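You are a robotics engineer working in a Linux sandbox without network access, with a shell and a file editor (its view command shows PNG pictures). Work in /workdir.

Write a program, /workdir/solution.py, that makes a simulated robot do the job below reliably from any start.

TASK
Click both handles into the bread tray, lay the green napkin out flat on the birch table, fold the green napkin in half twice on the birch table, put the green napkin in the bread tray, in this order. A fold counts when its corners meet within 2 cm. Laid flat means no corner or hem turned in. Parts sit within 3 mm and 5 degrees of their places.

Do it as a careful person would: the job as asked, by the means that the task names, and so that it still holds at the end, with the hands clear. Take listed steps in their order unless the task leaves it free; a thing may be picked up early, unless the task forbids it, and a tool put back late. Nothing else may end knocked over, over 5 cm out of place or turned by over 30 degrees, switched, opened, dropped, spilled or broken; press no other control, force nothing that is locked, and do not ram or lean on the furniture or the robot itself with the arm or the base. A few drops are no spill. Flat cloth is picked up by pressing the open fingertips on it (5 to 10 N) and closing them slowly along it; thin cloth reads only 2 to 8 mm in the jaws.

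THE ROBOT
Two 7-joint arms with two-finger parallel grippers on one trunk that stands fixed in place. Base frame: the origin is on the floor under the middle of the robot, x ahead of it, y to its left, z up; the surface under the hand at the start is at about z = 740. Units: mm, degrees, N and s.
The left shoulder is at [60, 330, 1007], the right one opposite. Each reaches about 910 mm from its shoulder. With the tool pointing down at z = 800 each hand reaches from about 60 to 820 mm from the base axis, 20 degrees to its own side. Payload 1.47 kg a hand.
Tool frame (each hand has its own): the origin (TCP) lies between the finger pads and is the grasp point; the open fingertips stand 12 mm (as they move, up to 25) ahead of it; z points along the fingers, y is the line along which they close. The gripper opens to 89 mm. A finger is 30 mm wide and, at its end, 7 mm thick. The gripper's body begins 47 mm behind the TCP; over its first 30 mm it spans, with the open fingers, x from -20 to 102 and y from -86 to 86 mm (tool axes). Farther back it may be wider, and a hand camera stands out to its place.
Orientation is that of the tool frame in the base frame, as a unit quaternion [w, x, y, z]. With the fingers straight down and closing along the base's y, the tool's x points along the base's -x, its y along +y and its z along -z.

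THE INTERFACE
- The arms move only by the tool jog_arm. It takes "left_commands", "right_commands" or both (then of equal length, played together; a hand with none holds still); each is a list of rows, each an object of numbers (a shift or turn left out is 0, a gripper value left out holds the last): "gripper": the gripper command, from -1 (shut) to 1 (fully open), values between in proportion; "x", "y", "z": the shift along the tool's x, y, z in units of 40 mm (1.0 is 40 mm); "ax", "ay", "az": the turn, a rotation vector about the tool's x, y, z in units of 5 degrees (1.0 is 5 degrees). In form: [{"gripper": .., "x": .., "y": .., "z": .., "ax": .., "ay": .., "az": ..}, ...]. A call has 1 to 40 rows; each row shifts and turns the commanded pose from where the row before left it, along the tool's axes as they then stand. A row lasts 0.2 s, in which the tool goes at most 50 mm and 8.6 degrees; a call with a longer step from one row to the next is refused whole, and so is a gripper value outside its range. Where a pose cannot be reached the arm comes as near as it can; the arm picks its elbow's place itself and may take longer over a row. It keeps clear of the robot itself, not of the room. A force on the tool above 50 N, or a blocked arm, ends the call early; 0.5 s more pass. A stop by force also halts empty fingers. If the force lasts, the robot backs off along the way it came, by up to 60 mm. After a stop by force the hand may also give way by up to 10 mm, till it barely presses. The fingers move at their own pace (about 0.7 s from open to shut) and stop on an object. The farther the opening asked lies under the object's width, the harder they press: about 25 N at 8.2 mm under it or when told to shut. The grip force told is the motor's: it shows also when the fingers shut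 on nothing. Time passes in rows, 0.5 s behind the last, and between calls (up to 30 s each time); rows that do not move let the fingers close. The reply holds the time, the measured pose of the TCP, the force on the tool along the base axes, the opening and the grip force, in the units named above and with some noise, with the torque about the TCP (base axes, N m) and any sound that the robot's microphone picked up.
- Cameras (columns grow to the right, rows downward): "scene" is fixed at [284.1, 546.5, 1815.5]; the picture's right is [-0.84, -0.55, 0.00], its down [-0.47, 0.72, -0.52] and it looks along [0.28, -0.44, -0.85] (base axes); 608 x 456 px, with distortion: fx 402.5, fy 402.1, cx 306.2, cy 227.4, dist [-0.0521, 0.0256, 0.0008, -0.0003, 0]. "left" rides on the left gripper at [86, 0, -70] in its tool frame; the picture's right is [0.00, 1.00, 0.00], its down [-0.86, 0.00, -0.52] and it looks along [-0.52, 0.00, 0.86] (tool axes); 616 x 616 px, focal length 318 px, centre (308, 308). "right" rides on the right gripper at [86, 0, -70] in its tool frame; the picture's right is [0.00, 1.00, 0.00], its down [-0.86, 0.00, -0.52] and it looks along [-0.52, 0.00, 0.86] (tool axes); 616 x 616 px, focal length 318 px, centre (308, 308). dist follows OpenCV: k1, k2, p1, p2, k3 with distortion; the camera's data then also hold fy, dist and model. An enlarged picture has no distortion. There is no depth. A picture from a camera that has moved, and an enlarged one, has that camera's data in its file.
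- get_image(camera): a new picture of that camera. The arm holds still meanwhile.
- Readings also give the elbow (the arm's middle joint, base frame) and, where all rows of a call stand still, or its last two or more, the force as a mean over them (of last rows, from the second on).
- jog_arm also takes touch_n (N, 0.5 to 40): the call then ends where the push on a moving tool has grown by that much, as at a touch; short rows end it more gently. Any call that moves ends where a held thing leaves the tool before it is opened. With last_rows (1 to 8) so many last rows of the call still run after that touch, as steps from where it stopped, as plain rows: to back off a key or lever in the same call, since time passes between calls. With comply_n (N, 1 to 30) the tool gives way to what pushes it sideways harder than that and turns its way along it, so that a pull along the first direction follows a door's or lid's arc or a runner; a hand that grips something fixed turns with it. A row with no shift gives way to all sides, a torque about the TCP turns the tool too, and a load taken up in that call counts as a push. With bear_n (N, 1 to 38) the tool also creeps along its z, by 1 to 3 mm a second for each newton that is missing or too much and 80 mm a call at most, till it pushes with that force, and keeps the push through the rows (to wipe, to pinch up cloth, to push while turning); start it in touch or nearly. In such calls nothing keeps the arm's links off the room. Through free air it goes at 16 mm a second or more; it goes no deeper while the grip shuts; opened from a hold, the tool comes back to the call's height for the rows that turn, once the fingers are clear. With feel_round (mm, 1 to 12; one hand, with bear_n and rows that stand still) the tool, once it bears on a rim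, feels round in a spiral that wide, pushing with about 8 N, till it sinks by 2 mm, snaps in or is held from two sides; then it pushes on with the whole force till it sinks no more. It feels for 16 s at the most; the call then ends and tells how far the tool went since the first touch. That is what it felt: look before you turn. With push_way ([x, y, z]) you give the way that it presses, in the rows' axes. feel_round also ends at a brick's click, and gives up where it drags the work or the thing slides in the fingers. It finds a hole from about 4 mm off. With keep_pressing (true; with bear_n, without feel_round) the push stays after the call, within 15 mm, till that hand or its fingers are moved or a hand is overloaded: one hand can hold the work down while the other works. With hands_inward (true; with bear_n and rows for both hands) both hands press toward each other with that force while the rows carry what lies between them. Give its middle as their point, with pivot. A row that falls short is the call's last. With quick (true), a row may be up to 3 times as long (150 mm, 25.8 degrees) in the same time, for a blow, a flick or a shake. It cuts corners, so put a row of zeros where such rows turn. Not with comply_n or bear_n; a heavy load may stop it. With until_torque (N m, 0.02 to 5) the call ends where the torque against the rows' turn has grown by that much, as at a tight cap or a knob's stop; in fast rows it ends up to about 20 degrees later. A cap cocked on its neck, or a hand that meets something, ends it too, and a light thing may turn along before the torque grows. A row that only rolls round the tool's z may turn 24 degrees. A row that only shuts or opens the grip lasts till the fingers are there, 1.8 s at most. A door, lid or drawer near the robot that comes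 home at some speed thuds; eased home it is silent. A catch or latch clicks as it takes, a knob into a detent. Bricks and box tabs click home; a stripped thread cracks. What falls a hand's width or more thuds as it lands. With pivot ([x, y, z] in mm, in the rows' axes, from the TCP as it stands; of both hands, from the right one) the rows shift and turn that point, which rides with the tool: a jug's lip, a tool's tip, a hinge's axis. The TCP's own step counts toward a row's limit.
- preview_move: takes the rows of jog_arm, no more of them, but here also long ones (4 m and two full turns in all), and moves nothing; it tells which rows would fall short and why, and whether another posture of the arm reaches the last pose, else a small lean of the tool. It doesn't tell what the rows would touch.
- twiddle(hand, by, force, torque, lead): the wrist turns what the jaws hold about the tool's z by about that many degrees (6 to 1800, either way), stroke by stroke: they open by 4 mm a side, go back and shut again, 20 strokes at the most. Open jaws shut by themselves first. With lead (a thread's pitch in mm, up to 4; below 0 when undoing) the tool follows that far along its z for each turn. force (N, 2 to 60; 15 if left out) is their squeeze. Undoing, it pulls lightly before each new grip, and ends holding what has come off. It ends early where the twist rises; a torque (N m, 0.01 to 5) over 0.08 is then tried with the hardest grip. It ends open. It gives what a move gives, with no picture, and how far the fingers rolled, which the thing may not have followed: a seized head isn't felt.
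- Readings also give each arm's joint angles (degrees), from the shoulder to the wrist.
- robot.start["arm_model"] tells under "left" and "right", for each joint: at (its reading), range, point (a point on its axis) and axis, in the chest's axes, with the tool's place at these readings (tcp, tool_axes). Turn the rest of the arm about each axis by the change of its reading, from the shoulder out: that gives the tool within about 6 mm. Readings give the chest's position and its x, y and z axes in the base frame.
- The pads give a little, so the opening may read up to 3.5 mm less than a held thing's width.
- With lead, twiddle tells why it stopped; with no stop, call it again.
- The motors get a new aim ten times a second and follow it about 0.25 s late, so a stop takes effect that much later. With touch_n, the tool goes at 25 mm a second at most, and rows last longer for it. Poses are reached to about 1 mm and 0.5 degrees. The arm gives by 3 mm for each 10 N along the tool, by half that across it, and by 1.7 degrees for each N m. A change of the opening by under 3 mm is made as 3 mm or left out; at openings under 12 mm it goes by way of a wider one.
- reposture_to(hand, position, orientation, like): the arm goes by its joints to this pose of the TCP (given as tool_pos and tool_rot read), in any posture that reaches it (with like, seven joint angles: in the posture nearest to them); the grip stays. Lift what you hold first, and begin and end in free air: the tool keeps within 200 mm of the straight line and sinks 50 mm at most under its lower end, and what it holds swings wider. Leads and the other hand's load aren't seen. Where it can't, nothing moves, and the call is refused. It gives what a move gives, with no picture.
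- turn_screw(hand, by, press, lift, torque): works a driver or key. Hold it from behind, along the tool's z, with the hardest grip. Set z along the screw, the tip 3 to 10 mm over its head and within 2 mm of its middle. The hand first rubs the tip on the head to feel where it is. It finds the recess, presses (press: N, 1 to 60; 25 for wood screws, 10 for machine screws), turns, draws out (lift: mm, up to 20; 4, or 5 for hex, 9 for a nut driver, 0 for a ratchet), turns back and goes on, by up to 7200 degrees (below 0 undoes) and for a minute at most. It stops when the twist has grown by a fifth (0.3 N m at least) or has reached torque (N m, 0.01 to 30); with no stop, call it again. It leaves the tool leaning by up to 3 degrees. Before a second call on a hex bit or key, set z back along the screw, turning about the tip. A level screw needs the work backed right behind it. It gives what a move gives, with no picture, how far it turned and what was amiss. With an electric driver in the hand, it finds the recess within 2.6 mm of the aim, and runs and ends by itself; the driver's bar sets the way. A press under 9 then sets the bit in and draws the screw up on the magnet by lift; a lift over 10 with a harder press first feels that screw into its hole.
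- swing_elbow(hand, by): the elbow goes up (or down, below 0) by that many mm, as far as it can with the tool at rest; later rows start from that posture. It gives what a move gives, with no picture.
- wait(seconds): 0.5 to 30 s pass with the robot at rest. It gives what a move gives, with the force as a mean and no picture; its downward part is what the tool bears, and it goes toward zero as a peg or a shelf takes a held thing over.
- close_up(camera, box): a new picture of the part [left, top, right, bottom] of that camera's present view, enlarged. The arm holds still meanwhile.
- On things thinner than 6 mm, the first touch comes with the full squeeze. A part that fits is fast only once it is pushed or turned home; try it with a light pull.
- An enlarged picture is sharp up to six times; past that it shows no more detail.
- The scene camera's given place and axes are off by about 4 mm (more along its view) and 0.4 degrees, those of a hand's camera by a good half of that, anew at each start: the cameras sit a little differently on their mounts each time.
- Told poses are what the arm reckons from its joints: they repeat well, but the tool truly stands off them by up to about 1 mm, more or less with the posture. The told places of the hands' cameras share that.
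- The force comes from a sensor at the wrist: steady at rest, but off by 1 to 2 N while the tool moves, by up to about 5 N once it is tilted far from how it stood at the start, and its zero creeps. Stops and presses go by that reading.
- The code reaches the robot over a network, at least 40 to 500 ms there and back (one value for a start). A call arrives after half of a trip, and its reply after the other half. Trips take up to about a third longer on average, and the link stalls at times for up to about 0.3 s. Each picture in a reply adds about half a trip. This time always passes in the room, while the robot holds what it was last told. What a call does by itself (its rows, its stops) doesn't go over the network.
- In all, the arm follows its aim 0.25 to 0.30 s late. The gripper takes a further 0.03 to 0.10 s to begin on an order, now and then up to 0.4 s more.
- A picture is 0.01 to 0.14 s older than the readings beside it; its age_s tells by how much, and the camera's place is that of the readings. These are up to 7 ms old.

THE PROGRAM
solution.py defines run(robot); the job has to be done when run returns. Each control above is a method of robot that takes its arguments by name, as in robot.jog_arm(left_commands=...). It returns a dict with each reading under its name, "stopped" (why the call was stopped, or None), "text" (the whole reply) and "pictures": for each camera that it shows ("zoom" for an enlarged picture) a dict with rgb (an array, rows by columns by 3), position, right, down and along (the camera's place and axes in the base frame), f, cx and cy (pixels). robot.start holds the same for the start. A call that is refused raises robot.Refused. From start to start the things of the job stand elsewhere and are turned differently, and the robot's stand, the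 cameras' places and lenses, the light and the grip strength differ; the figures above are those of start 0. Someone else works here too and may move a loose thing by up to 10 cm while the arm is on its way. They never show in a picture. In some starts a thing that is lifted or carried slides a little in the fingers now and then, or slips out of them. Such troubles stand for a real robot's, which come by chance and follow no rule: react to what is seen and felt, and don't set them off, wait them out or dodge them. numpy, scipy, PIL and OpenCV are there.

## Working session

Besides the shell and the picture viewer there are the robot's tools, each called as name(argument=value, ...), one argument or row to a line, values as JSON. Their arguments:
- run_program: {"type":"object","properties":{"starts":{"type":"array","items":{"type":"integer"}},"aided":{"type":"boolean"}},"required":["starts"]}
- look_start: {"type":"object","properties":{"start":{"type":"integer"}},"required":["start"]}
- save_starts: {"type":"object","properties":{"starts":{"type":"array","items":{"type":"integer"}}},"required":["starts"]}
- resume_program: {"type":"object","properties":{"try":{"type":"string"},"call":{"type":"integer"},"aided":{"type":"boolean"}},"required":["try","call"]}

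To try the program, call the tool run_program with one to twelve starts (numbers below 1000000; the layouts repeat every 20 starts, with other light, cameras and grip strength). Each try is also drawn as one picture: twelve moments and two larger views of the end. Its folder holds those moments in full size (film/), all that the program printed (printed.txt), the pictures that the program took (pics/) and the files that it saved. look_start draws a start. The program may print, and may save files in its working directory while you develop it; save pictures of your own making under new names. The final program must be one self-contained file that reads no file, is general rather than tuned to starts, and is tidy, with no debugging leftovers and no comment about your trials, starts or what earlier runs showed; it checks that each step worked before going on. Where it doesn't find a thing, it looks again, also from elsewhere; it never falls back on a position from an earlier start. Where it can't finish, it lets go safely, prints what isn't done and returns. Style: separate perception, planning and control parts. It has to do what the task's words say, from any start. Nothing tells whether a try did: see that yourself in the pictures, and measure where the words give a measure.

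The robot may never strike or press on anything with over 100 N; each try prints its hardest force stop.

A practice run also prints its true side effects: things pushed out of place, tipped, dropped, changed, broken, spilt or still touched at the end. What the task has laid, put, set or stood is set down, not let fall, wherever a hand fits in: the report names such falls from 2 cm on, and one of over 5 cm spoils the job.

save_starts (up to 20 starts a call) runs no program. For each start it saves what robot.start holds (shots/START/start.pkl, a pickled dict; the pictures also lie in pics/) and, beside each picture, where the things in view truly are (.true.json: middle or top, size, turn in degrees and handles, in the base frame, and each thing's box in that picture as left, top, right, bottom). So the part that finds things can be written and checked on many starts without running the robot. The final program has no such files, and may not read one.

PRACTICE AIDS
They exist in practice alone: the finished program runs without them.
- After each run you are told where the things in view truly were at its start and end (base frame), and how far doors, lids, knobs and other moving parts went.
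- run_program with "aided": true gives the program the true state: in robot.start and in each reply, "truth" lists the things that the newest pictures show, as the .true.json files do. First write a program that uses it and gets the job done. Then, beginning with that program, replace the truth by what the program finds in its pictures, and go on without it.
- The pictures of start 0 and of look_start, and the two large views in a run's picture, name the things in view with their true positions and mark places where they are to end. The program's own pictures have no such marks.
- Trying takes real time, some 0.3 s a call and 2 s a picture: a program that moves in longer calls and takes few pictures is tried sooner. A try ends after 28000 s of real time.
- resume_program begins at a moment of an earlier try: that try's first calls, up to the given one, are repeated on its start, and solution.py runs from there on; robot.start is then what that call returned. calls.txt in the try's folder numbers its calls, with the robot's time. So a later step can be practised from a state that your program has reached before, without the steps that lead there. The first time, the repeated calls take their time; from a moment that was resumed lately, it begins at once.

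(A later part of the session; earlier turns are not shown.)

```bash
cd /workdir && cat parts/40_handles.py parts/50_napkin.py
```

```text
# ----------------------------------------------------------------- the job

TRAY_VIEWS = [(480., -410.), (430., -520.), (430., -280.), (520., -680.), (560., -120.), (680., -410.)]


class HandleJob:
    """Takes each handle from the block, or from where it fell, and clicks it into the tray."""

    hand = "right"

    def __init__(self, arms):
        self.arms = arms
        self.tray = None
        self.open_ends = [-1, 1]

    def run(self):
        for _ in range(10):
            if self.fetch() and self.insert(self.open_ends[0]):
                self.open_ends.pop(0)
            if not self.open_ends:
                return
        raise Trouble("the handles are not both clicked into the tray")

    def overview(self, xy, opening=None):
        self.arms.move({self.hand: viewing_pose(self.hand, xy, 460., 180.)}, opening=opening)
        picture = self.arms.picture(self.hand)
        self.tray = find_tray(picture, xy) or self.tray
        return picture

    def holds(self, hand):
        return 3. < self.arms.gap(hand) < 14.

    def is_fitted(self, picture, patch):
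        middle = picture.on_level(np.argwhere(patch)[:, ::-1], RIM + 30).mean(0)
        ends = [end for end in (-1, 1) if end not in self.open_ends]
        return any(distance(middle, self.tray.socket(end)) < 30 for end in ends)

    def fetch(self):
        """Get a handle into the fingers, pegs down."""
        for xy in TRAY_VIEWS:
            picture = self.overview(xy, FULL_OPENING)
            patches = [p for p in brass_patches(picture) if self.tray and not self.is_fitted(picture, p)]
            standing = [seated_in(picture, patch, BLOCK_TOP) for patch in patches]
            for patch, handle in zip(patches, standing):
                if handle is None and patch.sum() > 250:
                    return self.fetch_loose(picture.on_level(np.argwhere(patch)[:, ::-1], TABLE + 15).mean(0))
            if any(standing):
                return self.fetch_standing(min(filter(None, standing), key=lambda handle: handle.bar[1]))
        raise Trouble("the tray or a handle is nowhere to be seen")

    def fetch_standing(self, handle):
        arms, hand = self.arms, self.hand
        grip = bar_grip(handle, easy_yaw(hand, handle.bar) - 60)
        aside = np.r_[35 * left_of(direction(grip[3])), 75, 0, 0, 0]
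        arms.move({hand: grip + aside}, opening=60)
        picture = arms.picture(hand)
        handle = fit_handle([view_near(picture, handle)], handle, (20, 20, 3), (2, 2, 10))
        print("standing", handle.bar, handle.miss)
        return handle.miss < .8 and self.draw_out(bar_grip(seated_handle(handle.bar, BLOCK_TOP, heading(handle.axes[:, 0])), grip[3]))

    def draw_out(self, grip):
        """Grip an upright handle and lift it till its pegs are clear."""
        arms, hand = self.arms, self.hand
        arms.move({hand: backed_off(grip, 40)}, opening=30)
        if arms.move({hand: grip}, step=10, rest=1, touch_n=8):
            arms.move({hand: backed_off(grip, 70)})
            return False
        arms.grip([hand], [0, 0])
        arms.move({hand: backed_off(grip, 28)}, step=10)
        clear = pose(grip, max(arms.pose(hand)[2], RIM + PEG_TIP + 20), grip[3])
        arms.move({hand: clear}, step=20)
        return self.holds(hand)

    def insert(self, end):
        """Carry the held handle to an end wall, put its pegs in and press it home."""
        arms, hand = self.arms, self.hand
        nudges = [(0, 0), (0, 0), (1.2, 0), (-1.2, 0), (0, 1.2), (0, -1.2), (2.4, 0), (-2.4, 0)]
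        for nudge in nudges:
            seat = self.aim_at_socket(end)
            if not self.holds(hand):
                return False
            if seat is None:
                continue
            seat[:2] += nudge
            arms.move({hand: seat + [0, 0, 26, 0, 0, 0]}, step=20, rest=2)
            arms.move({hand: seat + [0, 0, 26, 0, 0, 0]}, rest=1)
            arms.move({hand: seat + [0, 0, 3, 0, 0, 0]}, step=3, touch_n=4)
            print("seat", seat, arms.pose(hand) - seat)
            if not self.holds(hand) or arms.pose(hand)[2] < seat[2] + 11:
                return self.press_home(seat)
            arms.move({hand: seat + [0, 0, 36, 0, 0, 0]}, step=15)
        raise Trouble("a handle does not go into the tray's holes")

    def aim_at_socket(self, end):
        """Look at the held handle and the holes together; gives the pose that seats it."""
        arms, hand = self.arms, self.hand
        across = -left_of(self.tray.along)
        beside = self.tray.socket(end) - 35 * end * self.tray.along - 12 * across
        height = max(RIM + PEG_TIP + 24, min(arms.pose(hand)[2], 890))
        look = pose(beside, height, nearest_turn(heading(across), 180, 180))
        arms.move({hand: [pose(arms.pose(hand), height, arms.pose(hand)[3]), look]}, step=36, rest=2)
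        if not self.holds(hand):
            return None
        tcp, axes = arms.place(hand), arms.axes(hand)
        wide = arms.picture(hand)
        holes = [[*(self.tray.socket(end) + side * 70 * across), RIM] for side in (1, -1)]
        picture = arms.close_up(hand, wide.pixels([*Handle(tcp, axes, WHOLE_HANDLE).corners(), *holes]), 25)
        handle, socket = held_handle(picture, tcp, axes), find_socket(picture, self.tray.socket(end), across)
        print("held", axes.T @ (handle.bar - tcp), handle.tilt, handle.miss, "socket", socket)
        if socket is None:
            self.overview(self.tray.middle + [90, 0])
            return None
        middle, across = socket
        self.tray = Tray(middle[:2] - end * SOCKET_OFFSET * left_of(across), left_of(across))
        if handle.miss > 1.:
            return None
        self.bar_in_tool = axes.T @ (handle.bar - tcp)
        return seating_pose(tcp, axes, handle, middle, across, look[3])

    def press_home(self, seat):
        """Let go, and push on the bar with the shut fingertips till the pegs snap in."""
        arms, hand = self.arms, self.hand
        bar = seat[:3] + tool_axes(seat) @ self.bar_in_tool
        clicks = arms.clicks
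        arms.grip([hand], [24])
        for along in (0, 18, -18):
            top = pose(bar[:2] + along * direction(seat[3]), RIM + COLLAR + 4 + FINGERTIP, seat[3])
            arms.move({hand: pose(arms.pose(hand), top[2] + 16, seat[3])}, step=20)
            arms.move({hand: top + [0, 0, 14, 0, 0, 0]}, opening=0, rest=2)
            arms.move({hand: top - [0, 0, 3, 0, 0, 0]}, step=4, touch_n=4)
            if abs(arms.pose(hand)[2] - top[2]) > 12:
                break
            for force in (18, 33):
                if arms.clicks == clicks:
                    arms.jog({hand: [{}] * 9}, bear_n=force)
            if arms.clicks > clicks:
                break
        arms.move({hand: arms.shifted(hand, z=50)}, step=20)
        return arms.clicks > clicks

    def survey_loose(self, hand, xy):
        """The pose of the handle that lies near a place, seen from two sides."""
        views = []
        for side in (-1, 1):
            self.arms.move({hand: viewing_pose(hand, xy + side * 50 * left_of(outward(hand, xy)), 250.)},
                           opening=FULL_OPENING)
            picture = self.arms.picture(hand)
            places = [(distance(picture.on_level(np.argwhere(patch)[:, ::-1], TABLE + 15).mean(0), xy), k, patch)
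                      for k, patch in enumerate(brass_patches(picture)) if patch.sum() > 300]
            if not places or min(places)[0] > 70:
                return None
            views.append(BrassView(picture, [min(places)[2]]))
        handle = loose_handle(views)
        print("loose", handle.bar, handle.axes[:, 2], handle.miss)
        return handle if handle.miss < 2.5 else None

    def fetch_loose(self, xy):
        """Pick up a fallen handle; the left hand turns it upright for the right one."""
        arms = self.arms
        handle = self.survey_loose(self.hand, xy)
        if handle is None:
            return False
        if handle.tilt < 35:
            return self.draw_out(bar_grip(handle, easy_yaw(self.hand, xy)))
        spot = np.array([440., max(self.tray.middle[1] + 270., -110.)])
        if distance(xy, spot) > 70 and not self.shift_lying(handle, spot):
            return False
        arms.move({self.hand: PARK[self.hand]})
        try:
            handle = self.survey_loose("left", spot)
            return handle is not None and self.hand_over(handle, spot)
        finally:
            arms.move({"left": arms.shifted("left", y=60, z=30)}, opening=40)
            arms.move({"left": PARK["left"]})

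    def nip(self, hand, point, yaw):
        """Take a lying rod between the fingertips."""
        arms = self.arms
        arms.move({hand: [pose(point, 900, yaw), pose(point, point[2] + 75, yaw)]}, opening=24)
        arms.move({hand: pose(point, point[2] + 10, yaw)}, step=4, touch_n=4)
        if arms.pose(hand)[2] < point[2] + FINGERTIP + 2:
            arms.grip([hand], [0, 0])
        arms.move({hand: pose(point, 860, yaw)}, step=15)
        return self.holds(hand)

    def shift_lying(self, handle, spot):
        """Lay a lying handle down where both hands reach it, its pegs to the left."""
        arms, hand = self.arms, self.hand
        turn = nearest_turn(90 - heading(handle.axes[:, 2]), 0)
        middle = (easy_yaw(hand, handle.bar) + easy_yaw(hand, spot) - turn) / 2
        for extra in (0, 180):
            for point, line in lying_grips(handle):
                yaw = nearest_turn(heading(line) + 90, middle, 180)
                yaw = nearest_turn(yaw + extra, easy_yaw(hand, point))
                if self.nip(hand, point, yaw):
                    end_yaw = np.clip(yaw + turn, easy_yaw(hand, spot) - 150, easy_yaw(hand, spot) + 150)
                    arms.move({hand: [pose(spot, 860, end_yaw), pose(spot, 800, end_yaw)]}, step=30)
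                    arms.move({hand: pose(spot, 760, end_yaw)}, step=4, touch_n=3)
                    arms.grip([hand], [26])
                    arms.move({hand: arms.shifted(hand, z=90)})
                    return True
        return False

    def hand_over(self, handle, spot):
        """The left hand lifts the handle by a leg and holds it upright for the right hand."""
        arms = self.arms
        yaw = nearest_turn(heading(handle.axes[:, 2]) + 180, easy_yaw("left", spot))
        point, _ = max(lying_grips(handle)[1:], key=lambda grip: (handle.bar - grip[0])[:2] @ left_of(direction(yaw)))
        if not self.nip("left", point, yaw):
            return False
        place, axes = arms.place("left"), arms.axes("left")
        local = Handle(axes.T @ (handle.bar - point + [0, 0, -20]), axes.T @ handle.axes, WHOLE_HANDLE)
        arms.move({"left": [pose(spot, 930, 270), pose(spot, 940, 270, (0, -90))]}, step=30, turn=6)
        place, axes = arms.place("left"), arms.axes("left")
        guess = Handle(place + axes @ local.bar, axes @ local.axes, WHOLE_HANDLE)
        above = pose(guess.bar[:2] + [0, -45], guess.bar[2] + 85, 180)
        arms.move({self.hand: [pose([380, -250], above[2], 180), above]}, opening=60)
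        if not self.holds("left"):
            return False
        handle = fit_handle([view_near(arms.picture(self.hand), guess, 20.)], guess, (10, 10, 10), (15, 15, 15))
        print("offered", guess.bar, handle.bar, handle.tilt, handle.miss)
        grip = bar_grip(handle, 180., -4.)
        arms.move({self.hand: backed_off(grip, 45)}, opening=26)
        arms.move({self.hand: grip}, step=8, rest=1, touch_n=5)
        arms.grip([self.hand], [0, 0])
        if not self.holds(self.hand):
            arms.move({self.hand: backed_off(grip, 60)}, opening=26)
            arms.move({self.hand: PARK[self.hand]})
            arms.move({"left": [pose(spot, 930, 270), pose(spot, 800, 270)]}, step=30, turn=6)
            arms.move({"left": pose(spot, 760, 270)}, step=4, touch_n=3)
            arms.grip(["left"], [26])
            arms.move({"left": arms.shifted("left", z=80)})
            return False
        arms.grip(["left"], [26])
        arms.move({"left": backed_off(arms.pose("left"), 50)}, step=20)
        return True


ROUNDS = 8
NAPKIN_VIEWS = [(520., 270.), (460., 60.), (650., 380.), (380., 400.), (680., 60.), (480., -150.)]
FOLDS = [({"right": (0, 3), "left": (1, 2)}, 1.), ({"right": (0, 1), "left": (3, 2)}, 3.)]


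class NapkinJob:
    """Spreads the napkin out, folds it twice and lays it in the tray."""

    def __init__(self, arms):
        self.arms = arms
        self.hands = ClothHands(arms)
        self.last_seen = np.array(NAPKIN_VIEWS[0])

    def view(self, hand, xy, away, others=None):
        """The cloth as one hand's camera sees it from over a place, or None."""
        self.arms.move({hand: viewing_pose(hand, xy, away), **(others or {})}, opening={hand: FULL_OPENING})
        mask = cloth_mask(self.arms.picture(hand))
        if mask is None:
            return None
        picture = self.arms.close_up(hand, np.argwhere(mask)[:, ::-1])
        mask = cloth_mask(picture)
        return None if mask is None else Cloth(picture, mask)

    def survey(self, away=540.):
        """The whole napkin as it lies on the table."""
        for xy in [self.last_seen, *NAPKIN_VIEWS]:
            for _ in range(3):
                cloth = self.view("left", xy, away, {"right": PARK["right"]})
                if cloth is None or cloth.area < 4000:
                    break
                if distance(cloth.middle, xy) < 60:
                    self.last_seen = cloth.middle
                    return cloth
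                xy = cloth.middle
        raise Trouble("the napkin is nowhere to be seen")

    def flatten(self):
        """Work the napkin till it lies flat and square in its place."""
        ironed = False
        for _ in range(ROUNDS):
            cloth = self.survey()
            quad, pair = Quad(cloth), best_pair(cloth)
            flawed = [k for k in range(4) if quad.gaps[k] > 5 or quad.creases[k] > .03]
            if self.is_in_place(quad) and not flawed:
                return quad
            if self.is_in_place(quad) and not ironed:
                self.iron_corners(quad, flawed)
                ironed = True
            elif pair and cloth.area > .55 * NAPKIN ** 2:
                self.relay(pair, ironed)
                ironed = False
            else:
                self.shake_out(cloth)
        raise Trouble("the napkin does not come to lie flat")

    def is_in_place(self, quad):
        skew = nearest_turn(heading(quad.corners[1] - quad.corners[0]), 0)
        return (np.abs(quad.sides - NAPKIN - 2).max() < 11 and max(quad.waves) < 12
                and abs(skew) < 8 and distance(quad.middle, WORK) < 25)

    def iron_corners(self, quad, flawed):
        for row in ({"right": 0, "left": 3}, {"right": 1, "left": 2}):
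            strokes = {hand: corner_stroke(hand, quad, k) for hand, k in row.items() if k in flawed}
            if strokes:
                self.hands.iron(strokes)

    def relay(self, pair, flip):
        """Lift the napkin by two neighbouring corners and lay it down anew, on either face."""
        if not self.hands.pinch(pair.pinches):
            return self.hands.let_go()
        body = -pair.body if flip else pair.body
        self.hang(pair.turn, NAPKIN - 2 * INSET)
        self.lay(body)
        self.hands.lay_flaps(np.array([-body, 0.]))

    def spacing(self):
        return distance(self.arms.place("left")[:2], self.arms.place("right")[:2])

    def hang(self, turn, widest):
        """Hold the napkin up between the hands, and pull it taut."""
        arms = self.arms
        yaws = {hand: nearest_turn(90, np.clip(arms.pose(hand)[3] + turn, 1, 359), 180) for hand in HANDS}
        clear = {hand: leaned_to_reach(hand, arms.shifted(hand, z=70)) for hand in HANDS}
        spacing = min(self.spacing(), widest) - 6
        arms.move(by_hand([clear, abreast(WORK, 1145, spacing, yaws)]), step=40, rest=1)
        if arms.move(abreast(WORK, 1145, widest, yaws), step=5, touch_n=2.):
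            arms.move(abreast(WORK, 1145, self.spacing() - 6, yaws))

    def lay(self, body, drop=NAPKIN - FLAP):
        """Lay the hanging napkin down, beyond the hands (body 1) or before them (-1)."""
        arms, spacing = self.arms, self.spacing()
        yaws = {hand: nearest_turn(90, arms.pose(hand)[3], 180) for hand in HANDS}
        start, end, top = WORK[0] + body * 230, WORK[0] - body * (NAPKIN / 2 - FLAP), TABLE + FINGERTIP + drop + 24

        def at(*stops):
            return by_hand([abreast([x, WORK[1]], z, spacing, yaws) for x, z in stops])

        arms.move(at((start, top)), step=30, rest=3)
        arms.move(at((start - body * 35, top - 45), (end + body * 70, 800), (end, 771)), step=30)
        self.last_seen = WORK

    def shake_out(self, cloth):
        """Get two neighbouring corners of the crumpled napkin into the hands, and spread it by them."""
        hands = self.hands
        corners = sorted(cloth.corners, key=lambda corner: -corner.clean - distance(corner.tip, cloth.middle) / 500)
        hand, pinch = next(((hand, pinch) for hand in HANDS for corner in corners
                            if (pinch := corner_pinch(hand, corner))), (None, None))
        if pinch is None:
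            raise Trouble("the napkin lies out of reach")
        if not hands.pinch({hand: pinch}):
            return hands.let_go([hand])
        if hand == "right":
            return self.set_down(hand, np.array([WORK[0], 200.]))
        self.trail()
        if not self.take_tip():
            return self.set_down("left", np.array([430., 330.]))
        self.hang(0., 480.)
        self.lay(1., min(NAPKIN, NAPKIN ** 2 / (self.spacing() + 40)) - 10)
        hands.let_go(["left"])
        if hands.holds(["right"]) and self.take_neighbour():
            self.hang(0., NAPKIN)
            self.lay(-1.)
        hands.let_go()

    def trail(self):
        """Let the napkin hang from the left hand, and draw its lowest corner out along the table."""
        arms = self.arms
        yaw = np.clip(arms.pose("left")[3], 90, 270)
        stops = ((60, 1250), (-125, 1250), (270, 1020), (370, 900), (400, 880))
        legs = [leaned_to_reach("left", p) for p in [arms.shifted("left", z=80), *(pose([430, y], z, yaw) for y, z in stops)]]
        arms.move({"left": legs[:3]}, rest=3)
        arms.move({"left": legs[3:]}, step=30)

    def take_tip(self):
        """The right hand takes the corner that trails farthest behind the left one."""
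        held = self.arms.place("left")[:2]
        for _ in range(3):
            wedge = self.view("right", [430, 110], 480) if self.hands.holds(["left"]) else None
            tips = [(corner.clean + distance(corner.tip, held) / 60, corner_pinch("right", corner, held))
                    for corner in (wedge.corners if wedge else []) if held[1] - corner.tip[1] > 160]
            _, pinch = max((tip for tip in tips if tip[1]), key=lambda tip: tip[0], default=(0, None))
            if pinch is None:
                break
            if self.hands.pinch({"right": pinch}):
                return True
            self.hands.let_go(["right"])
        self.arms.move({"right": PARK["right"]})
        return False

    def take_neighbour(self):
        """The left hand takes a corner that is one hem away from the right hand."""
        held = self.arms.place("right")[:2]
        for _ in range(3):
            cloth = self.view("left", WORK + [20, 40], 520)
            tips = [(corner.clean + (corner.tip[0] - held[0]) / 150, corner_pinch("left", corner, held))
                    for corner in (cloth.corners if cloth else []) if 240 < distance(corner.tip, held) < NAPKIN + 10]
            _, pinch = max((tip for tip in tips if tip[1]), key=lambda tip: tip[0], default=(0, None))
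            if pinch is None:
                break
            if self.hands.pinch({"left": pinch}):
                return True
            self.hands.let_go(["left"])
        return False

    def set_down(self, hand, xy):
        yaw = self.arms.pose(hand)[3]
        self.arms.move({hand: [leaned_to_reach(hand, p) for p in (self.arms.shifted(hand, z=150), pose(xy, 920, yaw), pose(xy, 780, yaw))]})
        self.hands.let_go([hand])
        self.last_seen = xy

    def take_edge(self, quad, corners, tilt):
        """Pinch up one edge of the flat or folded napkin at its two corners; gives the pinches, or None."""
        hems = {hand: (unit(quad.corners[corners[other][0]] - quad.corners[corners[hand][0]]),
                       unit(quad.corners[corners[hand][1]] - quad.corners[corners[hand][0]]))
                for hand, other in (HANDS, HANDS[::-1])}
        tips = {hand: quad.corners[corners[hand][0]] for hand in HANDS}
        yaws = {hand: nearest_turn(heading(hems[hand][0]), easy_yaw(hand, tips[hand])) for hand in HANDS}
        for extra_tilt in (0., -1., 1.):
            self.hands.hover({hand: edge_pinch(tips[hand], *hems[hand], yaws[hand]) for hand in HANDS}, 45)
            tips = {hand: corner_near(self.arms.picture(hand), tips[hand], *hems[hand]) for hand in HANDS}
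            if any(tip is None for tip in tips.values()):
                self.hands.rise()
                return None
            pinches = {hand: edge_pinch(tips[hand], *hems[hand], yaws[hand], tilt + extra_tilt, 7.) for hand in HANDS}
            if self.hands.pinch(pinches):
                return pinches
            self.hands.lay_flaps(-hems["left"][1])
        return None

    def fold(self, quad, corners, tilt):
        """Carry one edge over to the opposite one."""
        arms = self.arms
        pinches = self.take_edge(quad, corners, tilt)
        if pinches is None:
            return False
        starts = {hand: arms.pose(hand) for hand in HANDS}
        targets = {hand: quad.corners[corners[hand][1]] for hand in HANDS}

        def ends():
            hem = unit(targets["right"] - targets["left"])
            way = left_of(hem) * np.sign(left_of(hem) @ (targets["left"] - quad.middle))
            left = targets["left"] + INSET * hem - FLAP * way
            places = {"left": left, "right": left + hem * (distance(starts["left"][:2], starts["right"][:2]) - 1)}
            yaws = {hand: nearest_turn(heading(hem), starts[hand][3], 180) for hand in HANDS}
            return {hand: pose(places[hand], TABLE + FINGERTIP + 7, yaws[hand]) for hand in HANDS}, hem, way

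        goals, hem, way = ends()

        def carry_to(*shares):
            arms.move({hand: [fold_poses(starts[hand], goals[hand], share) for share in shares] for hand in HANDS},
                      step=28, rest=1)

        carry_to(.1, .2)
        if any(cloth_left(arms.picture(hand), pinch.anchor, pinch.out, direction(pinch.yaw))
               for hand, pinch in pinches.items()):
            carry_to(.1, 0.)
            self.hands.lay_flaps(-way)
            return False
        carry_to(.47, .53, .86)
        for hand, side in zip(HANDS, (1, -1)):
            seen = corner_near(arms.picture(hand), targets[hand], side * hem, -way)
            targets[hand] = targets[hand] if seen is None else seen
        goals, hem, way = ends()
        arms.move(goals, step=12, rest=1)
        self.hands.lay_flaps(way)
        self.last_seen = (quad.middle + (targets["left"] + targets["right"]) / 2) / 2
        return True

    def carry(self, quad, tray):
        """Hang the folded napkin up by its last fold and lay it in the tray."""
        arms = self.arms
        if self.take_edge(quad, FOLDS[1][0], 2.) is None:
            return
        places = [arms.place(hand)[:2] for hand in HANDS]
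        middle, spacing, yaws = np.mean(places, 0), distance(*places) - 1, {"left": 270, "right": 90}

        def at(origin, *stops):
            return by_hand([abreast(origin + [x, 0], z, spacing, yaws, [0, -1]) for x, z in stops])

        arms.move(at(middle, (60, 835), (115, 920), (60, 1005)), step=25)
        goal = tray.middle + [0, 5]
        arms.move(at(np.array([goal[0], tray.middle[1] + 250]), (40, 1005)), step=32)
        arms.move(at(goal, (70, 1005), (105, 965)), step=28, rest=3)
        arms.move(at(goal, (105, 935), (70, 900), (-25, 812), (-60, 783)), step=20, rest=1)
        feet = [arms.place(hand)[:2] for hand in HANDS]
        arms.grip(HANDS, [12, 24])
        arms.move(at(goal, (-60, 900)), step=25)
        arms.move({"left": PARK["left"]})
        for foot in feet:
            self.hands.iron({"right": flap_stroke(foot, np.array([-1., 0.]), 90.)}, TRAY_FLOOR + 5)
```

```bash
cd /workdir && ls dev && cat dev/mk.sh dev/shim.py dev/shim2.py dev/n1.py dev/h2.py dev/e22.py dev/e23.py
```

```text
base.py
brief.py
brief.sh
common.py
e1.py
e10.py
e11.py
e12.py
e13.py
e14.py
e15.py
e16.py
e17.py
e18.py
e19.py
e2.py
e20.py
e21.py
e22.py
e23.py
e3.py
e4.py
e5.py
e6.py
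e7.py
e8.py
e9.py
folds.py
grips.py
h1.py
h2.py
last.sh
lib.py
mk.sh
mock.py
mock2.py
mont.py
n1.py
pics.py
sheet.py
shim.py
shim2.py
show.sh
snaps.py
t1.py
t2.py
t3.py
t4.py
t5.py
t6.py
t7.py
t_col.py
#!/bin/bash
# mk.sh FILES... : parts + files + shims (+ $EXTRA)
cd /workdir; cat parts/[0-5]*.py "$@" dev/shim.py dev/shim2.py $EXTRA > solution.py; python3 -c "import ast;ast.parse(open('solution.py').read());import solution"; date


# ---- development shim
import sys, time, pickle, traceback
class _Dbg:
    n = 0
    truth = None
    arms = None
def _truth(name):
    return [t for t in (_Dbg.truth or []) if t["name"] == name]
_call = Arms.call
def _logged(self, name, **a):
    _Dbg.arms = self
    _Dbg.calls = getattr(_Dbg, "calls", 0) + 1
    r = _call(self, name, **a)
    if r.get("truth") is not None: _Dbg.truth = r["truth"]
    if name not in ("get_image", "close_up", "preview_move"):
        extra = [l for l in r["text"].split("\n") if not l.startswith(("left_", "right_", "chest", "time", "left joints", "right joints"))]
        hs = [h for h in HANDS if h + "_commands" in a or a.get("hand") == h] or HANDS
        print("    #%d t=%.1f %s %s" % (_Dbg.calls, r["time"], name, {k: v for k, v in a.items() if "commands" not in k} or ""),
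              *["| %s %s F%s M%s g%.1f/%.0f" % (h[0], np.round(self.pose(h), 1).tolist(), np.round(self.force(h), 1).tolist(), r[h + "_moment"], self.gap(h), r[h + "_gripper_force"]) for h in hs], *extra)
    return r
Arms.call = _logged
def draw_cloth(c, name, truth=None, marks=()):
    S = .8; half = 250
    g = np.arange(-half, half, S); m = c.middle
    X, Y = np.meshgrid(m[0] - g, m[1] - g, indexing="ij")
    uv = c.picture.pixels(np.dstack([X, Y, np.full_like(X, c.level)])).astype(np.float32)
    im = cv2.remap((255 * (c.picture.rgb / 255.) ** .7).astype(np.uint8), uv[..., 0], uv[..., 1], cv2.INTER_CUBIC)
    px = lambda q: (int((m[1] - q[1] + half) / S), int((m[0] - q[0] + half) / S))
    for k in c.corners:
        cv2.circle(im, px(k.tip), 3, (0, 0, 255), -1)
        cv2.putText(im, "%.2f" % k.clean, px(k.tip - 22 * k.inward + [-4, 20]), 0, .55, (0, 0, 200), 2)
    if truth:
        for k, q in enumerate(truth["own_corners"]):
            u = px(c.picture.on_level(c.picture.pixels(q), c.level))
            cv2.circle(im, u, 9, (255, 0, 0), 2)
        cv2.putText(im, "open %.2f" % truth["lies_open"], (5, im.shape[0] - 10), 0, .7, (255, 0, 0), 2)
    cv2.putText(im, "%.2f (%d,%d)" % (c.area / NAPKIN ** 2, *m), (250, im.shape[0] - 10), 0, .7, (0, 0, 255), 2)
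    for q in marks: cv2.drawMarker(im, px(q), (255, 255, 0), 0, 14, 2)
    cv2.imwrite(name, im[..., ::-1])
_pinit = Picture.__init__
def _pkeep(self, data):
    _pinit(self, data); self.data = data
Picture.__init__ = _pkeep
def note_cloth(c, tag=""):
    _Dbg.n += 1
    t = (_truth("green napkin") or [None])[0]
    name = "c%02d" % _Dbg.n
    pickle.dump((c.picture.data, t, c.level), open(name + ".pkl", "wb"))
    draw_cloth(c, name + ".png", t)
    print(name, tag, "area %.2f" % (c.area / NAPKIN ** 2), "true", t and np.array(t["own_corners"]).astype(int).tolist(), t and t["lies_open"])
_run = run
def run(robot):
    out = sys.stdout
    sys.stdout = open("log.txt", "w", buffering=1)
    _Dbg.truth = robot.start.get("truth")
    t0 = time.time()
    try:
        _run(robot)
    except Exception:
        print(traceback.format_exc()); print(traceback.format_exc().strip().split("\n")[-1][-60:], file=out)
    finally:
        sys.stdout.close(); sys.stdout = out
        print("real %d s;" % (time.time() - t0), *[l for l in open("log.txt").read().split("\n") if l.startswith("!")])
def scene(arms, point, size=400, tag=""):
    if not hasattr(_Dbg, "scene"):
        _Dbg.scene = Picture(arms.call("get_image", camera="scene")["pictures"]["scene"])
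    P = _Dbg.scene; u = P.pixels(point); s = int(P.focal * size / distance(P.position, point))
    l, t = int(np.clip(u[0] - s / 2, 0, 608 - s)), int(np.clip(u[1] - s / 2, 0, 456 - s))
    im = arms.call("close_up", camera="scene", box=[l, t, l + s, t + s])["pictures"]["zoom"]["rgb"]
    _snaps[0] += 1
    cv2.imwrite("s%02d_sc_%s.png" % (_snaps[0], tag), (255 * (np.asarray(im) / 255.) ** .7).astype(np.uint8)[::-1, ::-1, ::-1])
    print("> scene", tag, _true())
def side(arms, point, size=330, tag=""):
    """the left camera, from wherever it is"""
    R = arms.axes("left"); pos = arms.place("left") + R @ CAMERA_IN_TOOL
    snap(arms, "left", size, tag, point); print("> side", tag, _true())
_snaps = [0]
def snap(arms, hand, size=110, tag="", point=None):
    R = arms.axes(hand); pos = arms.place(hand) + R @ CAMERA_IN_TOOL
    point = arms.place(hand) + 20 * R[:, 2] if point is None else point
    loc = np.array([R[:, 1], R @ [-.856, 0, -.517], R @ [-.517, 0, .856]]) @ (point - pos)
    u = 308 + 318 * loc[:2] / loc[2]; s = int(np.clip(318 * size / loc[2], 40, 616))
    l, t = np.clip(u - s / 2, 0, 616 - s).astype(int).tolist()
    im = arms.call("close_up", camera=hand, box=[l, t, l + s, t + s])["pictures"]["zoom"]["rgb"]
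    _snaps[0] += 1
    im = (255 * (np.asarray(im) / 255.) ** .7).astype(np.uint8)
    cv2.imwrite("s%02d_%s_%s.png" % (_snaps[0], hand[0], tag), im[::-1, ::-1, ::-1])
def _wrap(cls, name, before=None, after=None):
    f = getattr(cls, name)
    def g(self, *a, **k):
        if before: before(self, *a, **k)
        r = f(self, *a, **k)
        if after: after(self, r, *a, **k)
        return r
    setattr(cls, name, g)
def _true():
    t = (_truth("green napkin") or [None])[0]
    return t and np.array(t["own_corners"]).astype(int).tolist()
def _viewed(job, c, *a, **k):
    if c is None: return
    note_cloth(c, a[0])
    q = Quad(c); print("q  t=%d" % job.arms.reading["time"], q.corners.round().astype(int).tolist(), "sides", q.sides.round(), "gaps", q.gaps.round(), "waves", np.round(q.waves), "cr", (q.creases * 1000).round())
_wrap(NapkinJob, "view", after=_viewed)
for _n in ("relay", "hang", "lay", "shake_out", "iron_corners", "fold", "carry"):
    _wrap(NapkinJob, _n, before=lambda self, *a, _n=_n, **k: print("> " + _n, *[round(x, 1) for x in a if isinstance(x, (int, float))], *[x for x in a if isinstance(x, list)], *["pair %.2f %d %d %d" % (x.score, x.length, x.turn, x.body) for x in a if isinstance(x, Pair)]))
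_wrap(ClothHands, "pinch", after=lambda self, r, P, *a: print("> pinched", r, {h[0]: (p.anchor.round().tolist(), round(heading(p.out)), self.arms.gap(h)) for h, p in P.items()}))
_corner_near = corner_near
def corner_near(picture, tip, *a):
    r = _corner_near(picture, tip, *a); print("> corner", tip.round(1), "->", None if r is None else r.round(1), "true", _true()); return r
_cloth_left = cloth_left
def cloth_left(*a):
    r = _cloth_left(*a); print("> left behind", r, _true()); return r
SNAPS = False
def _both(tag):
    return lambda self, *a, **k: [snap(self.arms, h, 110, tag) for h in HANDS] if SNAPS else None
_wrap(ClothHands, "lay_flaps", before=_both("down"), after=_both("laid"))
def run(robot):
    arms = Arms(robot); job = NapkinJob(arms); hj = HandleJob(arms)
    hj.overview(TRAY_VIEWS[0])
    quad = job.flatten()
    print("! flat t=%d" % arms.reading["time"])
    for k, away in ((0, 480), (1, 380)):
        for extra in (0, .6, -.6):
            ok = job.fold(quad, FOLDS[k][0], FOLDS[k][1] + extra)
            quad = Quad(job.survey(away if ok else away + 70))
            print("! fold", k + 1, ok, "t=%d" % arms.reading["time"])
            if ok: break
    job.carry(quad, hj.tray)
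    arms.move({"left": PARK["left"]})
    job.view("right", hj.tray.middle, 380)
def run(robot):
    np.set_printoptions(precision=1, suppress=True, linewidth=200)
    arms = Arms(robot)
    job = HandleJob(arms)
    job.run()
    job.overview([450, -410], FULL_OPENING)
    print("! clicks", arms.clicks)
def run(robot):
    arms = Arms(robot); job = NapkinJob(arms); H = job.hands
    tray = Tray(np.array([379., -484.]), direction(96))
    tip = np.array([467., 74.]); inward = direction(45)
    p = Pinch(tip + 36 * inward, -inward, 44., 135., 4 * LAYER)
    arms.move({"left": pose([480, 330], 900, 270, [0, -35])})
    print("! pinch", H.pinch({"right": p}), arms.gap("right"), arms.squeeze("right"))
    snap(arms, "right", 90, "pinched")
    foot = p.anchor
    arms.move({"right": [pose(foot + [-10, -10], 830, 135), pose(foot + [-50, -60], 930, 135)]}, step=25, rest=3)
    side(arms, arms.place("right") + [50, 50, -100], 330, "rising")
    arms.move({"right": [pose(foot + [-60, -120], 1040, 135)]}, step=25, rest=3)
    side(arms, arms.place("right") - [0, 0, 130], 330, "hang")
    scene(arms, arms.place("right") - [0, 0, 130], 360, "hang")
    m = tray.middle; d = direction(51)
    arms.move({"right": pose(m + 195 * d, 1040, 141), "left": pose([m[0] - 60, m[1] + 450], 930, 300, [15, -30])}, step=32, rest=3)
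    for k, (x, z) in enumerate([(195, 995), (120, 985), (60, 945), (-20, 870), (-90, 783)]):
        arms.move({"right": pose(m + x * d, z, 141)}, step=20, rest=1)
        side(arms, np.r_[m + 60 * d, 850], 400, "lay%d" % k)
    arms.grip(["right"], [12, 30])
    H.rise(["right"])
    arms.move({"left": PARK["left"]})
    job.view("right", m, 380)
    print("!", _true())
def run(robot):
    arms = Arms(robot); job = NapkinJob(arms); H = job.hands
    def look(tag):
        arms.move({"left": arms.shifted("left", z=35)}, rest=1)
        snap(arms, "left", 80, tag, np.array([640., 245., 745.])); print("!", tag, _true())
    p = Pinch(np.array([632., 238.]), np.array([1., 0]), 5., 270.)
    H.hover({"left": p}, 40); arms.move({"left": p.pose(5, TABLE + 20)}); look("before")
    for f, n in ((8, 8), (25, 22)):
        arms.move({"left": p.pose(5, TABLE + 6)}, step=14)
        arms.jog({"left": [{}] * n}, bear_n=f)
        look("press%d" % f)
    p = Pinch(np.array([621., 238.]), np.array([1., 0]), 5., 270.)
    arms.move({"left": [p.pose(5, TABLE + 25), p.pose(5, TABLE + 6)]}, step=14)
    arms.jog({"left": [{}] * 12}, bear_n=25)
    look("foot")
```

```bash
cd /workdir && cat dev/mock2.py dev/brief.py dev/folds.py dev/t7.py dev/pics.py; ls; ls runs 2>/dev/null | tail
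```

```text
import sys; sys.path.insert(0,'/workdir/dev'); from mock import *
import inspect
tri=[[290,-150],[540,80],[290,300]]; sq=[[285,-95],[637,-95],[637,257],[285,257]]; h1=[[285,80],[637,80],[637,257],[285,257]]; h2=[[460,80],[637,80],[637,257],[460,257]]
state=dict(shape=heap)
class M(Mock):
    def get_image(s,camera):
        st=[f.function for f in inspect.stack()]
        sh=wedge if 'take_tip' in st else tri if 'take_neighbour' in st else state['shape']
        s.shapes=[sh]; return Mock.get_image(s,camera)
def after(name,*shapes):
    f=getattr(S.NapkinJob,name); it=iter(shapes)
    def g(*a,**k):
        r=f(*a,**k); state['shape']=next(it); return r
    setattr(S.NapkinJob,name,g)
after('shake_out',flat); after('relay',sq); after('fold',h1,h2)
S.finger_offset=lambda *a: 0.
S.cloth_left=lambda *a: False
S.find_tray=lambda *a: S.Tray(np.array([379.,-484]),np.array([0,1.]))
os.makedirs('/workdir/tmp/mock',exist_ok=True); os.chdir('/workdir/tmp/mock'); S.run(M([heap],1))
import sys,glob,re
for d in sorted(glob.glob(f'/workdir/runs/{sys.argv[1]}_*'),key=lambda d:int(d.split('start')[1])):
    if len(sys.argv)>2 and d.split('start')[1] not in sys.argv[2:]: continue
    out=[]
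    for l in open(d+'/log.txt'):
        l=l.strip()
        if m:=re.match(r'c(\d+) \w+ area ([\d.]+)',l): out.append(f'c{int(m[1])}={m[2][1:] if m[2][0]=="0" else m[2]}')
        elif l.startswith('> pinched'): out.append('P'+''.join(a+b for a,b in re.findall(r"'(.)': \(.*?, -?\d+, ([\d.]+)\)",l)))
        elif l.startswith('> left behind'): out.append('LEFT' if 'True' in l[:20] else '')
        elif l.startswith(('> corner','> hang','> lay')): out.append('NOCORNER' if '-> None' in l else '')
        elif l.startswith('> '): out.append(re.sub(r'pair [\d.]+ ','',l[2:]).replace('shake_out','SHAKE').replace('iron_corners','iron').replace('True','FLIP').replace(' False','').replace('relay FLIP','FLIP'))
        elif l.startswith('!'): out.append(l[2:])
        elif 'stopped' in l and 'as was asked' not in l: out.append('STOP:'+l.split('stopped')[1][8:60])
        elif re.match(r'\S*(Error|Trouble|Refused)\b',l): out.append(l[-50:])
    print(d.split('start')[1]+':',' '.join(filter(None,out)))
import sys,glob,re,numpy as np,json
for d in sorted(glob.glob(f'/workdir/runs/{sys.argv[1]}_*'),key=lambda d:int(d.split('start')[1])):
    L=open(d+'/log.txt').read().split('\n'); last=None; out=[]
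    for i,l in enumerate(L):
        if m:=re.match(r'c(\d+) \w+ area [\d.]+ true (\[.*\]) ',l): last=(int(m[1]),np.array(json.loads(m[2])))
        if l.startswith('! flat'): c=last[1]; out.append('c%d hems %s'%(last[0],np.linalg.norm(c-np.roll(c,1,0),axis=1).round().astype(int)))
        if l.startswith('! fold 1 True'):
            c0=c; c=last[1]; 
            near=sorted(np.argsort(c0[:,0])[:2],key=lambda k:c0[k,1]); far=sorted(np.argsort(c0[:,0])[2:],key=lambda k:c0[k,1])
            out.append('| F1 near %s far %s'%(c[near[0]]-c[near[1]],c[far[0]]-c[far[1]])); order=[far[0],near[0],near[1]]; base=far[1]
        if l.startswith('! fold 2 True'): c=last[1]; out.append('| F2 '+' '.join(str(c[k]-c[base]) for k in order)+' max %d'%max(np.linalg.norm(a-b) for a in c for b in c))
    if out and 'F2' in out[-1]: c=last[1]; out.append('| end '+' '.join(str(c[k]-c[base]) for k in order)+' max %d'%max(np.linalg.norm(a-b) for a in c for b in c))
    if out: print(d.split('start')[1]+':',re.sub(r'\[ +','[',re.sub(' +',' ',' '.join(out))))
import sys,glob,json,numpy as np,math,re
from PIL import Image
sys.path.insert(0,'.'); import solution as S
def spheres(bend,rod,collar,thick,cr,tip,cham):
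    sp=[]
    for side in (-1,1):
        leg=side*40
        sp+=[(side*b,0,0,rod) for b in np.arange(0,40-bend,1.5)]
        sp+=[(leg-side*bend*(1-math.sin(a)),0,bend*(1-math.cos(a)),rod) for a in np.linspace(0,math.pi/2,14)]
        sp+=[(leg,0,p,rod) for p in np.arange(bend+1.5,tip-4,1.5)]
        for a in np.linspace(0,2*math.pi,24,endpoint=False):
            sp+=[(leg+r*math.cos(a),r*math.sin(a),p,1.) for r,p in ((cr-1,collar-1),(cr-1,collar-thick+1),(rod-1,tip-cham-.4),(rod-cham-.4,tip-1))]
    return np.array(sp,float)
models={'old':S.WHOLE_HANDLE,'new':spheres(12.5,4,41.4,4.5,5.8,60,1.5),'new59':spheres(12.5,4,41,4,6,59,1.)}
for d in sorted(glob.glob('runs/021_start*')):
    log=open(d+'/log.txt').read().split('\n')
    held=[(i,l) for i,l in enumerate(log) if l.startswith('held')]
    zs=sorted(glob.glob(d+'/pics/*zoom.json'))
    if not zs or not held: continue
    for j in ([0,len(zs)-1] if len(zs)>1 else [0]):
        data=json.load(open(zs[j])); data['rgb']=np.array(Image.open(zs[j][:-4]+'png').convert('RGB'))
        P=S.Picture(data); r,dn,al=P.axes
        axes=np.c_[-.856*dn-.517*al, r, -.517*dn+.856*al]
        tcp=P.position-axes@S.CAMERA_IN_TOOL
        m=re.search(r'array\(\[(.*?)\]\)',held[min(j,len(held)-1)][1])
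        if not m: continue
        sz=float(m.group(1).split(',')[2])
        out=[]
        for n,M in models.items():
            S.WHOLE_HANDLE=M; h=S.held_handle(P,tcp,axes)
            tip=axes.T@(h.points([0,0,60])-tcp); b=axes.T@(h.bar-tcp)
            out.append('%s z%+.1f tipx%+.1f tilt%+.1f m%.2f'%(n,b[2]+sz-772,tip[0],math.degrees((axes.T@h.axes)[0,2]),h.miss))
        print(d[9:],j,*out,sep=' | ')
# pics.py RUN cols size start:k,k,k ... (or start:all)
import sys,glob; sys.path.insert(0,'/workdir/dev'); from mont import mont
run,cols,size=sys.argv[1],int(sys.argv[2]),int(sys.argv[3]); fs=[]
for a in sys.argv[4:]:
    s,l=a.split(':'); d=f'/workdir/runs/{run}_start{s}'
    fs+=sorted(glob.glob(d+'/c[0-9][0-9].png')) if l=='all' else [f'{d}/c{int(k):02d}.png' if k.isdigit() else glob.glob(f'{d}/{k}*.png')[0] for k in l.split(',')]
mont(fs,'/workdir/tmp/m.png',cols,size)
dev
parts
pics
runs
shots
solution.py
start0
tmp
031_start7
031_start8
031_start9
032_start4
033_start4
034_start4
035_start4
036_start12
037_start12
038_start12
```

```bash
cd /workdir && python3 dev/folds.py 031; python3 dev/brief.py 031; cat dev/mock.py | head -80; cat runs/031_start12/printed.txt | head -30
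```

```text
2: c17 hems [347 349 352 351] | F1 near [11 -4 10] far [0 -5 4] | F2 [2 -6 -1] [-9 1 -1] [-15 -1 3] max 18 | end [6 1 0] [-16 1 5] [-28 12 3] max 35
3: c14 hems [348 350 352 353] | F1 near [3 -7 1] far [-2 4 5] | F2 [-1 4 0] [-6 -4 16] [-9 0 16] max 18 | end [46 -36 25] [21 -49 41] [14 -16 41] max 67
7: c13 hems [356 350 345 354] | F1 near [8 4 8] far [-2 -7 1] | F2 [1 -8 0] [-4 1 5] [-129 -158 7] max 204 | end [3 -2 0] [4 -3 7] [-18 3 2] max 23
8: c8 hems [348 350 349 350] | F1 near [5 -8 7] far [0 -12 8] | F2 [1 -9 3] [1 -8 4] [-97 -149 2] max 177 | end [10 -10 4] [46 -39 -8] [-33 -106 -6] max 111
9: c15 hems [340 351 341 350] | F1 near [4 -11 11] far [-6 9 -1] | F2 [-5 6 -1] [14 -13 -4] [14 -4 7] max 27 | end [16 18 2] [15 8 9] [8 19 19] max 28
11: c9 hems [346 354 353 351] | F1 near [2 2 2] far [1 -5 2] | F2 [1 -4 1] [4 -3 1] [-3 -4 6] max 8 | end [-42 -125 -4] [-26 -131 -6] [-2 -28 4] max 133
12: c8 hems [353 350 353 347] | F1 near [1 -11 12] far [1 5 1] | F2 [0 4 1] [5 -10 1] [3 -4 11] max 14 | end [-47 -101 0] [-14 -138 11] [10 -2 16] max 139
0: c1=.22 SHAKE Pl2.0 c2=.40 Pr4.3 c3=.46 Pl1.6 c4=.73 relay 0 342 -31 1 Pl2.3r2.0 c5=.90 relay 0 355 -2 1 Pl1.6r2.0 c6=.90 relay 0 348 -1 1 STOP:3 (right hand): the held thing left the tool; the co Pl2.0r2.0 c7=.91 relay 0 350 -3 1 Pl2.0r2.0 c8=.91 relay 0 348 -2 1 STOP:3 (right hand): the held thing left the tool; the co Pl2.0r2.0 c9=.90 relay 0 345 -2 1 STOP:3 (right hand): the held thing left the tool; the co Pl2.3r2.0 c10=.91 relay 0 350 -2 1 Pl2.3r2.3 ath>.Trouble: the napkin does not come to lie flat
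1: c1=.23 c2=.24 SHAKE Pl3.2 c3=.24 Pr2.8 c4=.28 Pl3.7 c5=.42 c6=.41 SHAKE Pl2.1 c7=.52 Pr2.1 c8=.37 c9=.39 c10=.39 SHAKE Pl2.3 c11=.30 Pr9.2 c12=.46 Pl2.3 c13=.96 relay 0 341 6 1 Pl3.2r1.6 c14=.93 relay 0 346 -4 -1 Pl2.1r2.1 c15=1.00 iron [3] STOP:2 (left hand): the held thing left the tool; the com c16=1.01 relay 1 346 -3 -1 Pl2.1r2.1 c17=1.01 iron [2] ath>.Trouble: the napkin does not come to lie flat
2: c1=.20 SHAKE Pl1.5 c2=.36 Pr1.1 STOP:14 (right hand): the held thing left the tool; the c c3=.24 c4=.23 SHAKE Pl10.4 c5=.49 Pr2.2 c6=.49 Pl1.9 c7=.43 SHAKE Pl2.2 c8=.17 Pr3.0 STOP:11 (right hand): the arm was blocked (hand on the ot c9=.27 c10=.29 c11=.29 SHAKE Pl2.2 c12=.38 Pr2.2 c13=.43 Pl1.9 c14=.92 relay 0 313 -2 1 Pl1.9r1.9 c15=.98 iron [1] c16=.99 relay 1 352 0 1 Pl1.5r1.9 c17=1.00 flat t=431 fold 1.0 Pl2.2r1.9 c18=.50 fold 1 True t=475 fold 3.0 Pl1.9r1.9 c19=.26 fold 2 True t=518 carry Pl3.7r1.9 c20=.26
3: c1=.23 c2=.23 SHAKE Pl9.9 c3=.42 Pr1.9 STOP:10 (left hand): the held thing left the tool; the co c4=.18 c5=.19 c6=.20 SHAKE Pl1.6 c7=.22 c8=.14 SHAKE Pl1.6 c9=.23 Pr1.9 c10=.47 Pl1.9 c11=.96 relay 0 349 0 -1 Pl1.9r1.9 c12=.96 relay 0 333 0 -1 Pl1.9r1.9 c13=.99 iron [0, 3] c14=1.00 flat t=297 fold 1.0 Pl1.9r1.9 c15=.50 fold 1 True t=337 fold 3.0 Pl2.8r3.1 c16=.26 fold 2 True t=374 carry Pl3.1r10.5 c17=.26
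7: c1=.22 c2=.22 SHAKE Pl2.1 c3=.36 Pr2.3 c4=.47 Pl2.1 c5=.39 c6=.39 SHAKE Pl2.1 c7=.39 Pr2.1 c8=.43 Pl1.7 c9=.83 relay 0 319 -7 1 Pl2.1r2.3 c10=.98 iron [0] c11=1.00 relay 1 352 1 1 Pl2.1r1.7 c12=.95 relay 0 344 1 -1 Pl1.7r2.3 c13=1.00 flat t=334 fold 1.0 Pl2.1r2.1 c14=.51 fold 1 True t=374 fold 3.0 Pl1.7r2.1 LEFT c15=.51 fold 2 False t=408 fold 3.6 Pl1.7r2.1 LEFT c16=.50 fold 2 False t=441 fold 2.4 Pl1.7r2.3 c17=.26 fold 2 True t=479 carry Pl2.7r3.6 c18=.28
8: c1=.31 SHAKE Pl1.6 c2=.38 Pr2.3 c3=.45 Pl1.2 c4=.67 relay 0 318 -28 1 Pl10.4r2.0 c5=.99 iron [1] c6=.99 relay 1 349 0 1 Pl2.0r2.0 c7=1.00 iron [0] c8=1.01 flat t=238 fold 1.0 Pl2.0r1.6 c9=.51 fold 1 True t=284 fold 3.0 Pl1.6r3.6 c10=.26 fold 2 True t=328 carry Pl3.2r2.3 c11=.28
9: c1=.23 c2=.23 SHAKE Pl2.4 c3=.27 Pr2.4 c4=.36 c5=.37 c6=.36 SHAKE STOP:3 (left hand): the held thing left the tool; the com Pl0.0 c7=.36 SHAKE Pl1.9 c8=.40 Pr1.9 c9=.36 Pl1.9 c10=.39 c11=.39 SHAKE Pl1.9 c12=.39 Pr1.9 c13=.42 Pl1.9 c14=.93 relay 0 316 -3 1 Pl1.9r1.9 c15=.98 flat t=318 fold 1.0 Pl1.9r1.6 c16=.50 fold 1 True t=361 fold 3.0 Pl2.4r3.2 c17=.26 fold 2 True t=401 carry Pl4.9r2.7 c18=.27
10: c1=.27 c2=.27 SHAKE Pl2.4 c3=.36 Pr1.9 c4=.24 Pl0.0 c5=.24
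11: c1=.30 c2=.29 SHAKE Pl2.2 c3=.33 Pr0.0 c4=.33 Pr3.6 c5=.54 Pl2.2 c6=.66 relay 0 259 -24 1 Pl1.4r2.2 c7=1.00 relay 0 345 0 1 Pl2.2r2.2 c8=1.00 iron [1] c9=1.00 flat t=207 fold 1.0 Pl2.2r2.2 c10=.51 fold 1 True t=245 fold 3.0 Pl2.2r2.5 c11=.26 fold 2 True t=282 carry Pl11.5r3.2 STOP:7 (left hand): the arm was blocked (arm near the oth c12=.29
12: c1=.22 c2=.21 SHAKE Pl2.3 c3=.30 Pr1.6 c4=.54 Pl2.1 c5=.95 relay 0 352 -2 1 Pl2.1r2.1 c6=.98 relay 0 344 -1 1 Pl2.1r2.1 c7=.99 iron [2] c8=1.00 flat t=185 fold 1.0 Pl2.1r2.1 c9=.50 fold 1 True t=224 fold 3.0 Pl2.3r5.2 c10=.26 fold 2 True t=259 carry Pl10.9r9.6 STOP:7 (left hand): the arm was blocked (arm near the oth c11=.28
"""Kinematic stand-in for the robot: catches coding errors only."""
import sys, os, pickle, numpy as np, cv2, importlib.util
from scipy.spatial.transform import Rotation as Ro
spec=importlib.util.spec_from_file_location('sol','/workdir/solution.py'); S=importlib.util.module_from_spec(spec); sys.modules['sol']=S; spec.loader.exec_module(S)
class Mock:
    class Refused(Exception): pass
    def __init__(s, shapes, start=1):
        s.start=pickle.load(open(f'/workdir/shots/{start}/start.pkl','rb')); s.r=dict(s.start); s.shapes=shapes; s.k=-1; s.t=0
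        s.P={h:np.array(s.r[h+'_tool_pos']) for h in S.HANDS}
        s.R={h:Ro.from_quat(np.roll(s.r[h+'_tool_rot'],-1)).as_matrix() for h in S.HANDS}
        s.gap={h:88.9 for h in S.HANDS}; s.j7={h:s.r[h+'_joint angles'][6] for h in S.HANDS}
    def out(s,stopped=None,pics={}):
        r=dict(s.r); r['time']=s.t; r['stopped']=stopped; r['pictures']=pics; r['text']=''
        for h in S.HANDS:
            r[h+'_tool_pos']=s.P[h].tolist(); r[h+'_tool_rot']=np.roll(Ro.from_matrix(s.R[h]).as_quat(),1).tolist()
            r[h+'_finger_gap']=s.gap[h]; r[h+'_gripper_force']=25 if s.gap[h]<3 else 0; r[h+'_joint angles']=[0]*6+[s.j7[h]]
        return r
    def jog_arm(s,left_commands=None,right_commands=None,**kw):
        if left_commands and right_commands: assert len(left_commands)==len(right_commands)
        for h,rows in (('left',left_commands),('right',right_commands)):
            if rows is None: continue
            assert 1<=len(rows)<=40
            if 'touch_n' in kw: rows=rows[:len(rows)//2+1]
            for w in rows:
                d=np.array([w.get(k,0) for k in 'xyz'])*40; a=np.array([w.get('a'+k,0) for k in 'xyz'])*5
                q=3 if kw.get('quick') else 1
                assert np.linalg.norm(d)<=50*q and np.linalg.norm(a)<=8.6*q,(d,a)
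                e0=S.easy_yaw(h,s.P[h])
                s.P[h]=s.P[h]+s.R[h]@d; s.R[h]=s.R[h]@Ro.from_rotvec(a,degrees=True).as_matrix()
                s.j7[h]+=(-a[2]-(S.easy_yaw(h,s.P[h])-e0))*(1 if h=='left' else -1)
                if abs(s.j7[h])>172: print('!WRIST',h,s.j7[h])
                z=s.R[h][:,2]; o=s.P[h]-247*z-S.SHOULDER[h]; w_=np.hypot(o@z,np.linalg.norm(o-(o@z)*z)-76)
                if w_>640: print('!REACH',h,s.P[h].round(),round(w_))
                if 'gripper' in w: assert -1<=w['gripper']<=1; s.gap[h]=max(2.,(w['gripper']+1)*44.45)
            n=len(rows)
        s.t+=.5+.2*n
        return s.out('touch' if 'touch_n' in kw else None)
    def wait(s,seconds): s.t+=seconds; return s.out()
    def render(s,h,box=None):
        R=s.R[h]; d=dict(position=s.P[h]+R@[86,0,-70],right=R[:,1],down=R@[-.856,0,-.517],along=R@[-.517,0,.856],f=318.,cx=308.,cy=308.)
        if box: k=616/(box[2]-box[0]); d.update(f=318*k,cx=(308-box[0])*k,cy=(308-box[1])*k)
        d['rgb']=np.zeros((616,616,3),np.uint8)+np.uint8([200,162,115])
        p=S.Picture(d); sh=np.array(s.shapes[min(s.k,len(s.shapes)-1)],float)
        cv2.fillPoly(d['rgb'],[(p.pixels(np.c_[sh,np.full(len(sh),741)])*16).astype(np.int32)],(70,95,70),cv2.LINE_AA,4)
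        return d
    def get_image(s,camera): s.k+=1; return s.out(pics={camera:s.render(camera)})
    def close_up(s,camera,box): return dict(stopped=None,text='',pictures={'zoom':s.render(camera,box)})
def go(shapes,start=1):
    os.makedirs('/workdir/tmp/mock',exist_ok=True); os.chdir('/workdir/tmp/mock'); S.run(Mock(shapes,start))
heap=[[420,220],[600,200],[580,340],[430,350]]
wedge=[[430,390],[330,100],[430,-20],[530,90]]
half=[[660,220],[660,-80],[400,-100],[360,230]]
flat=[[680,240],[680,-100],[340,-100],[340,240]]
if __name__=='__main__': go([heap,wedge,half,flat])
real 1177 s; ! flat t=185 ! fold 1 True t=224 ! fold 2 True t=259
```

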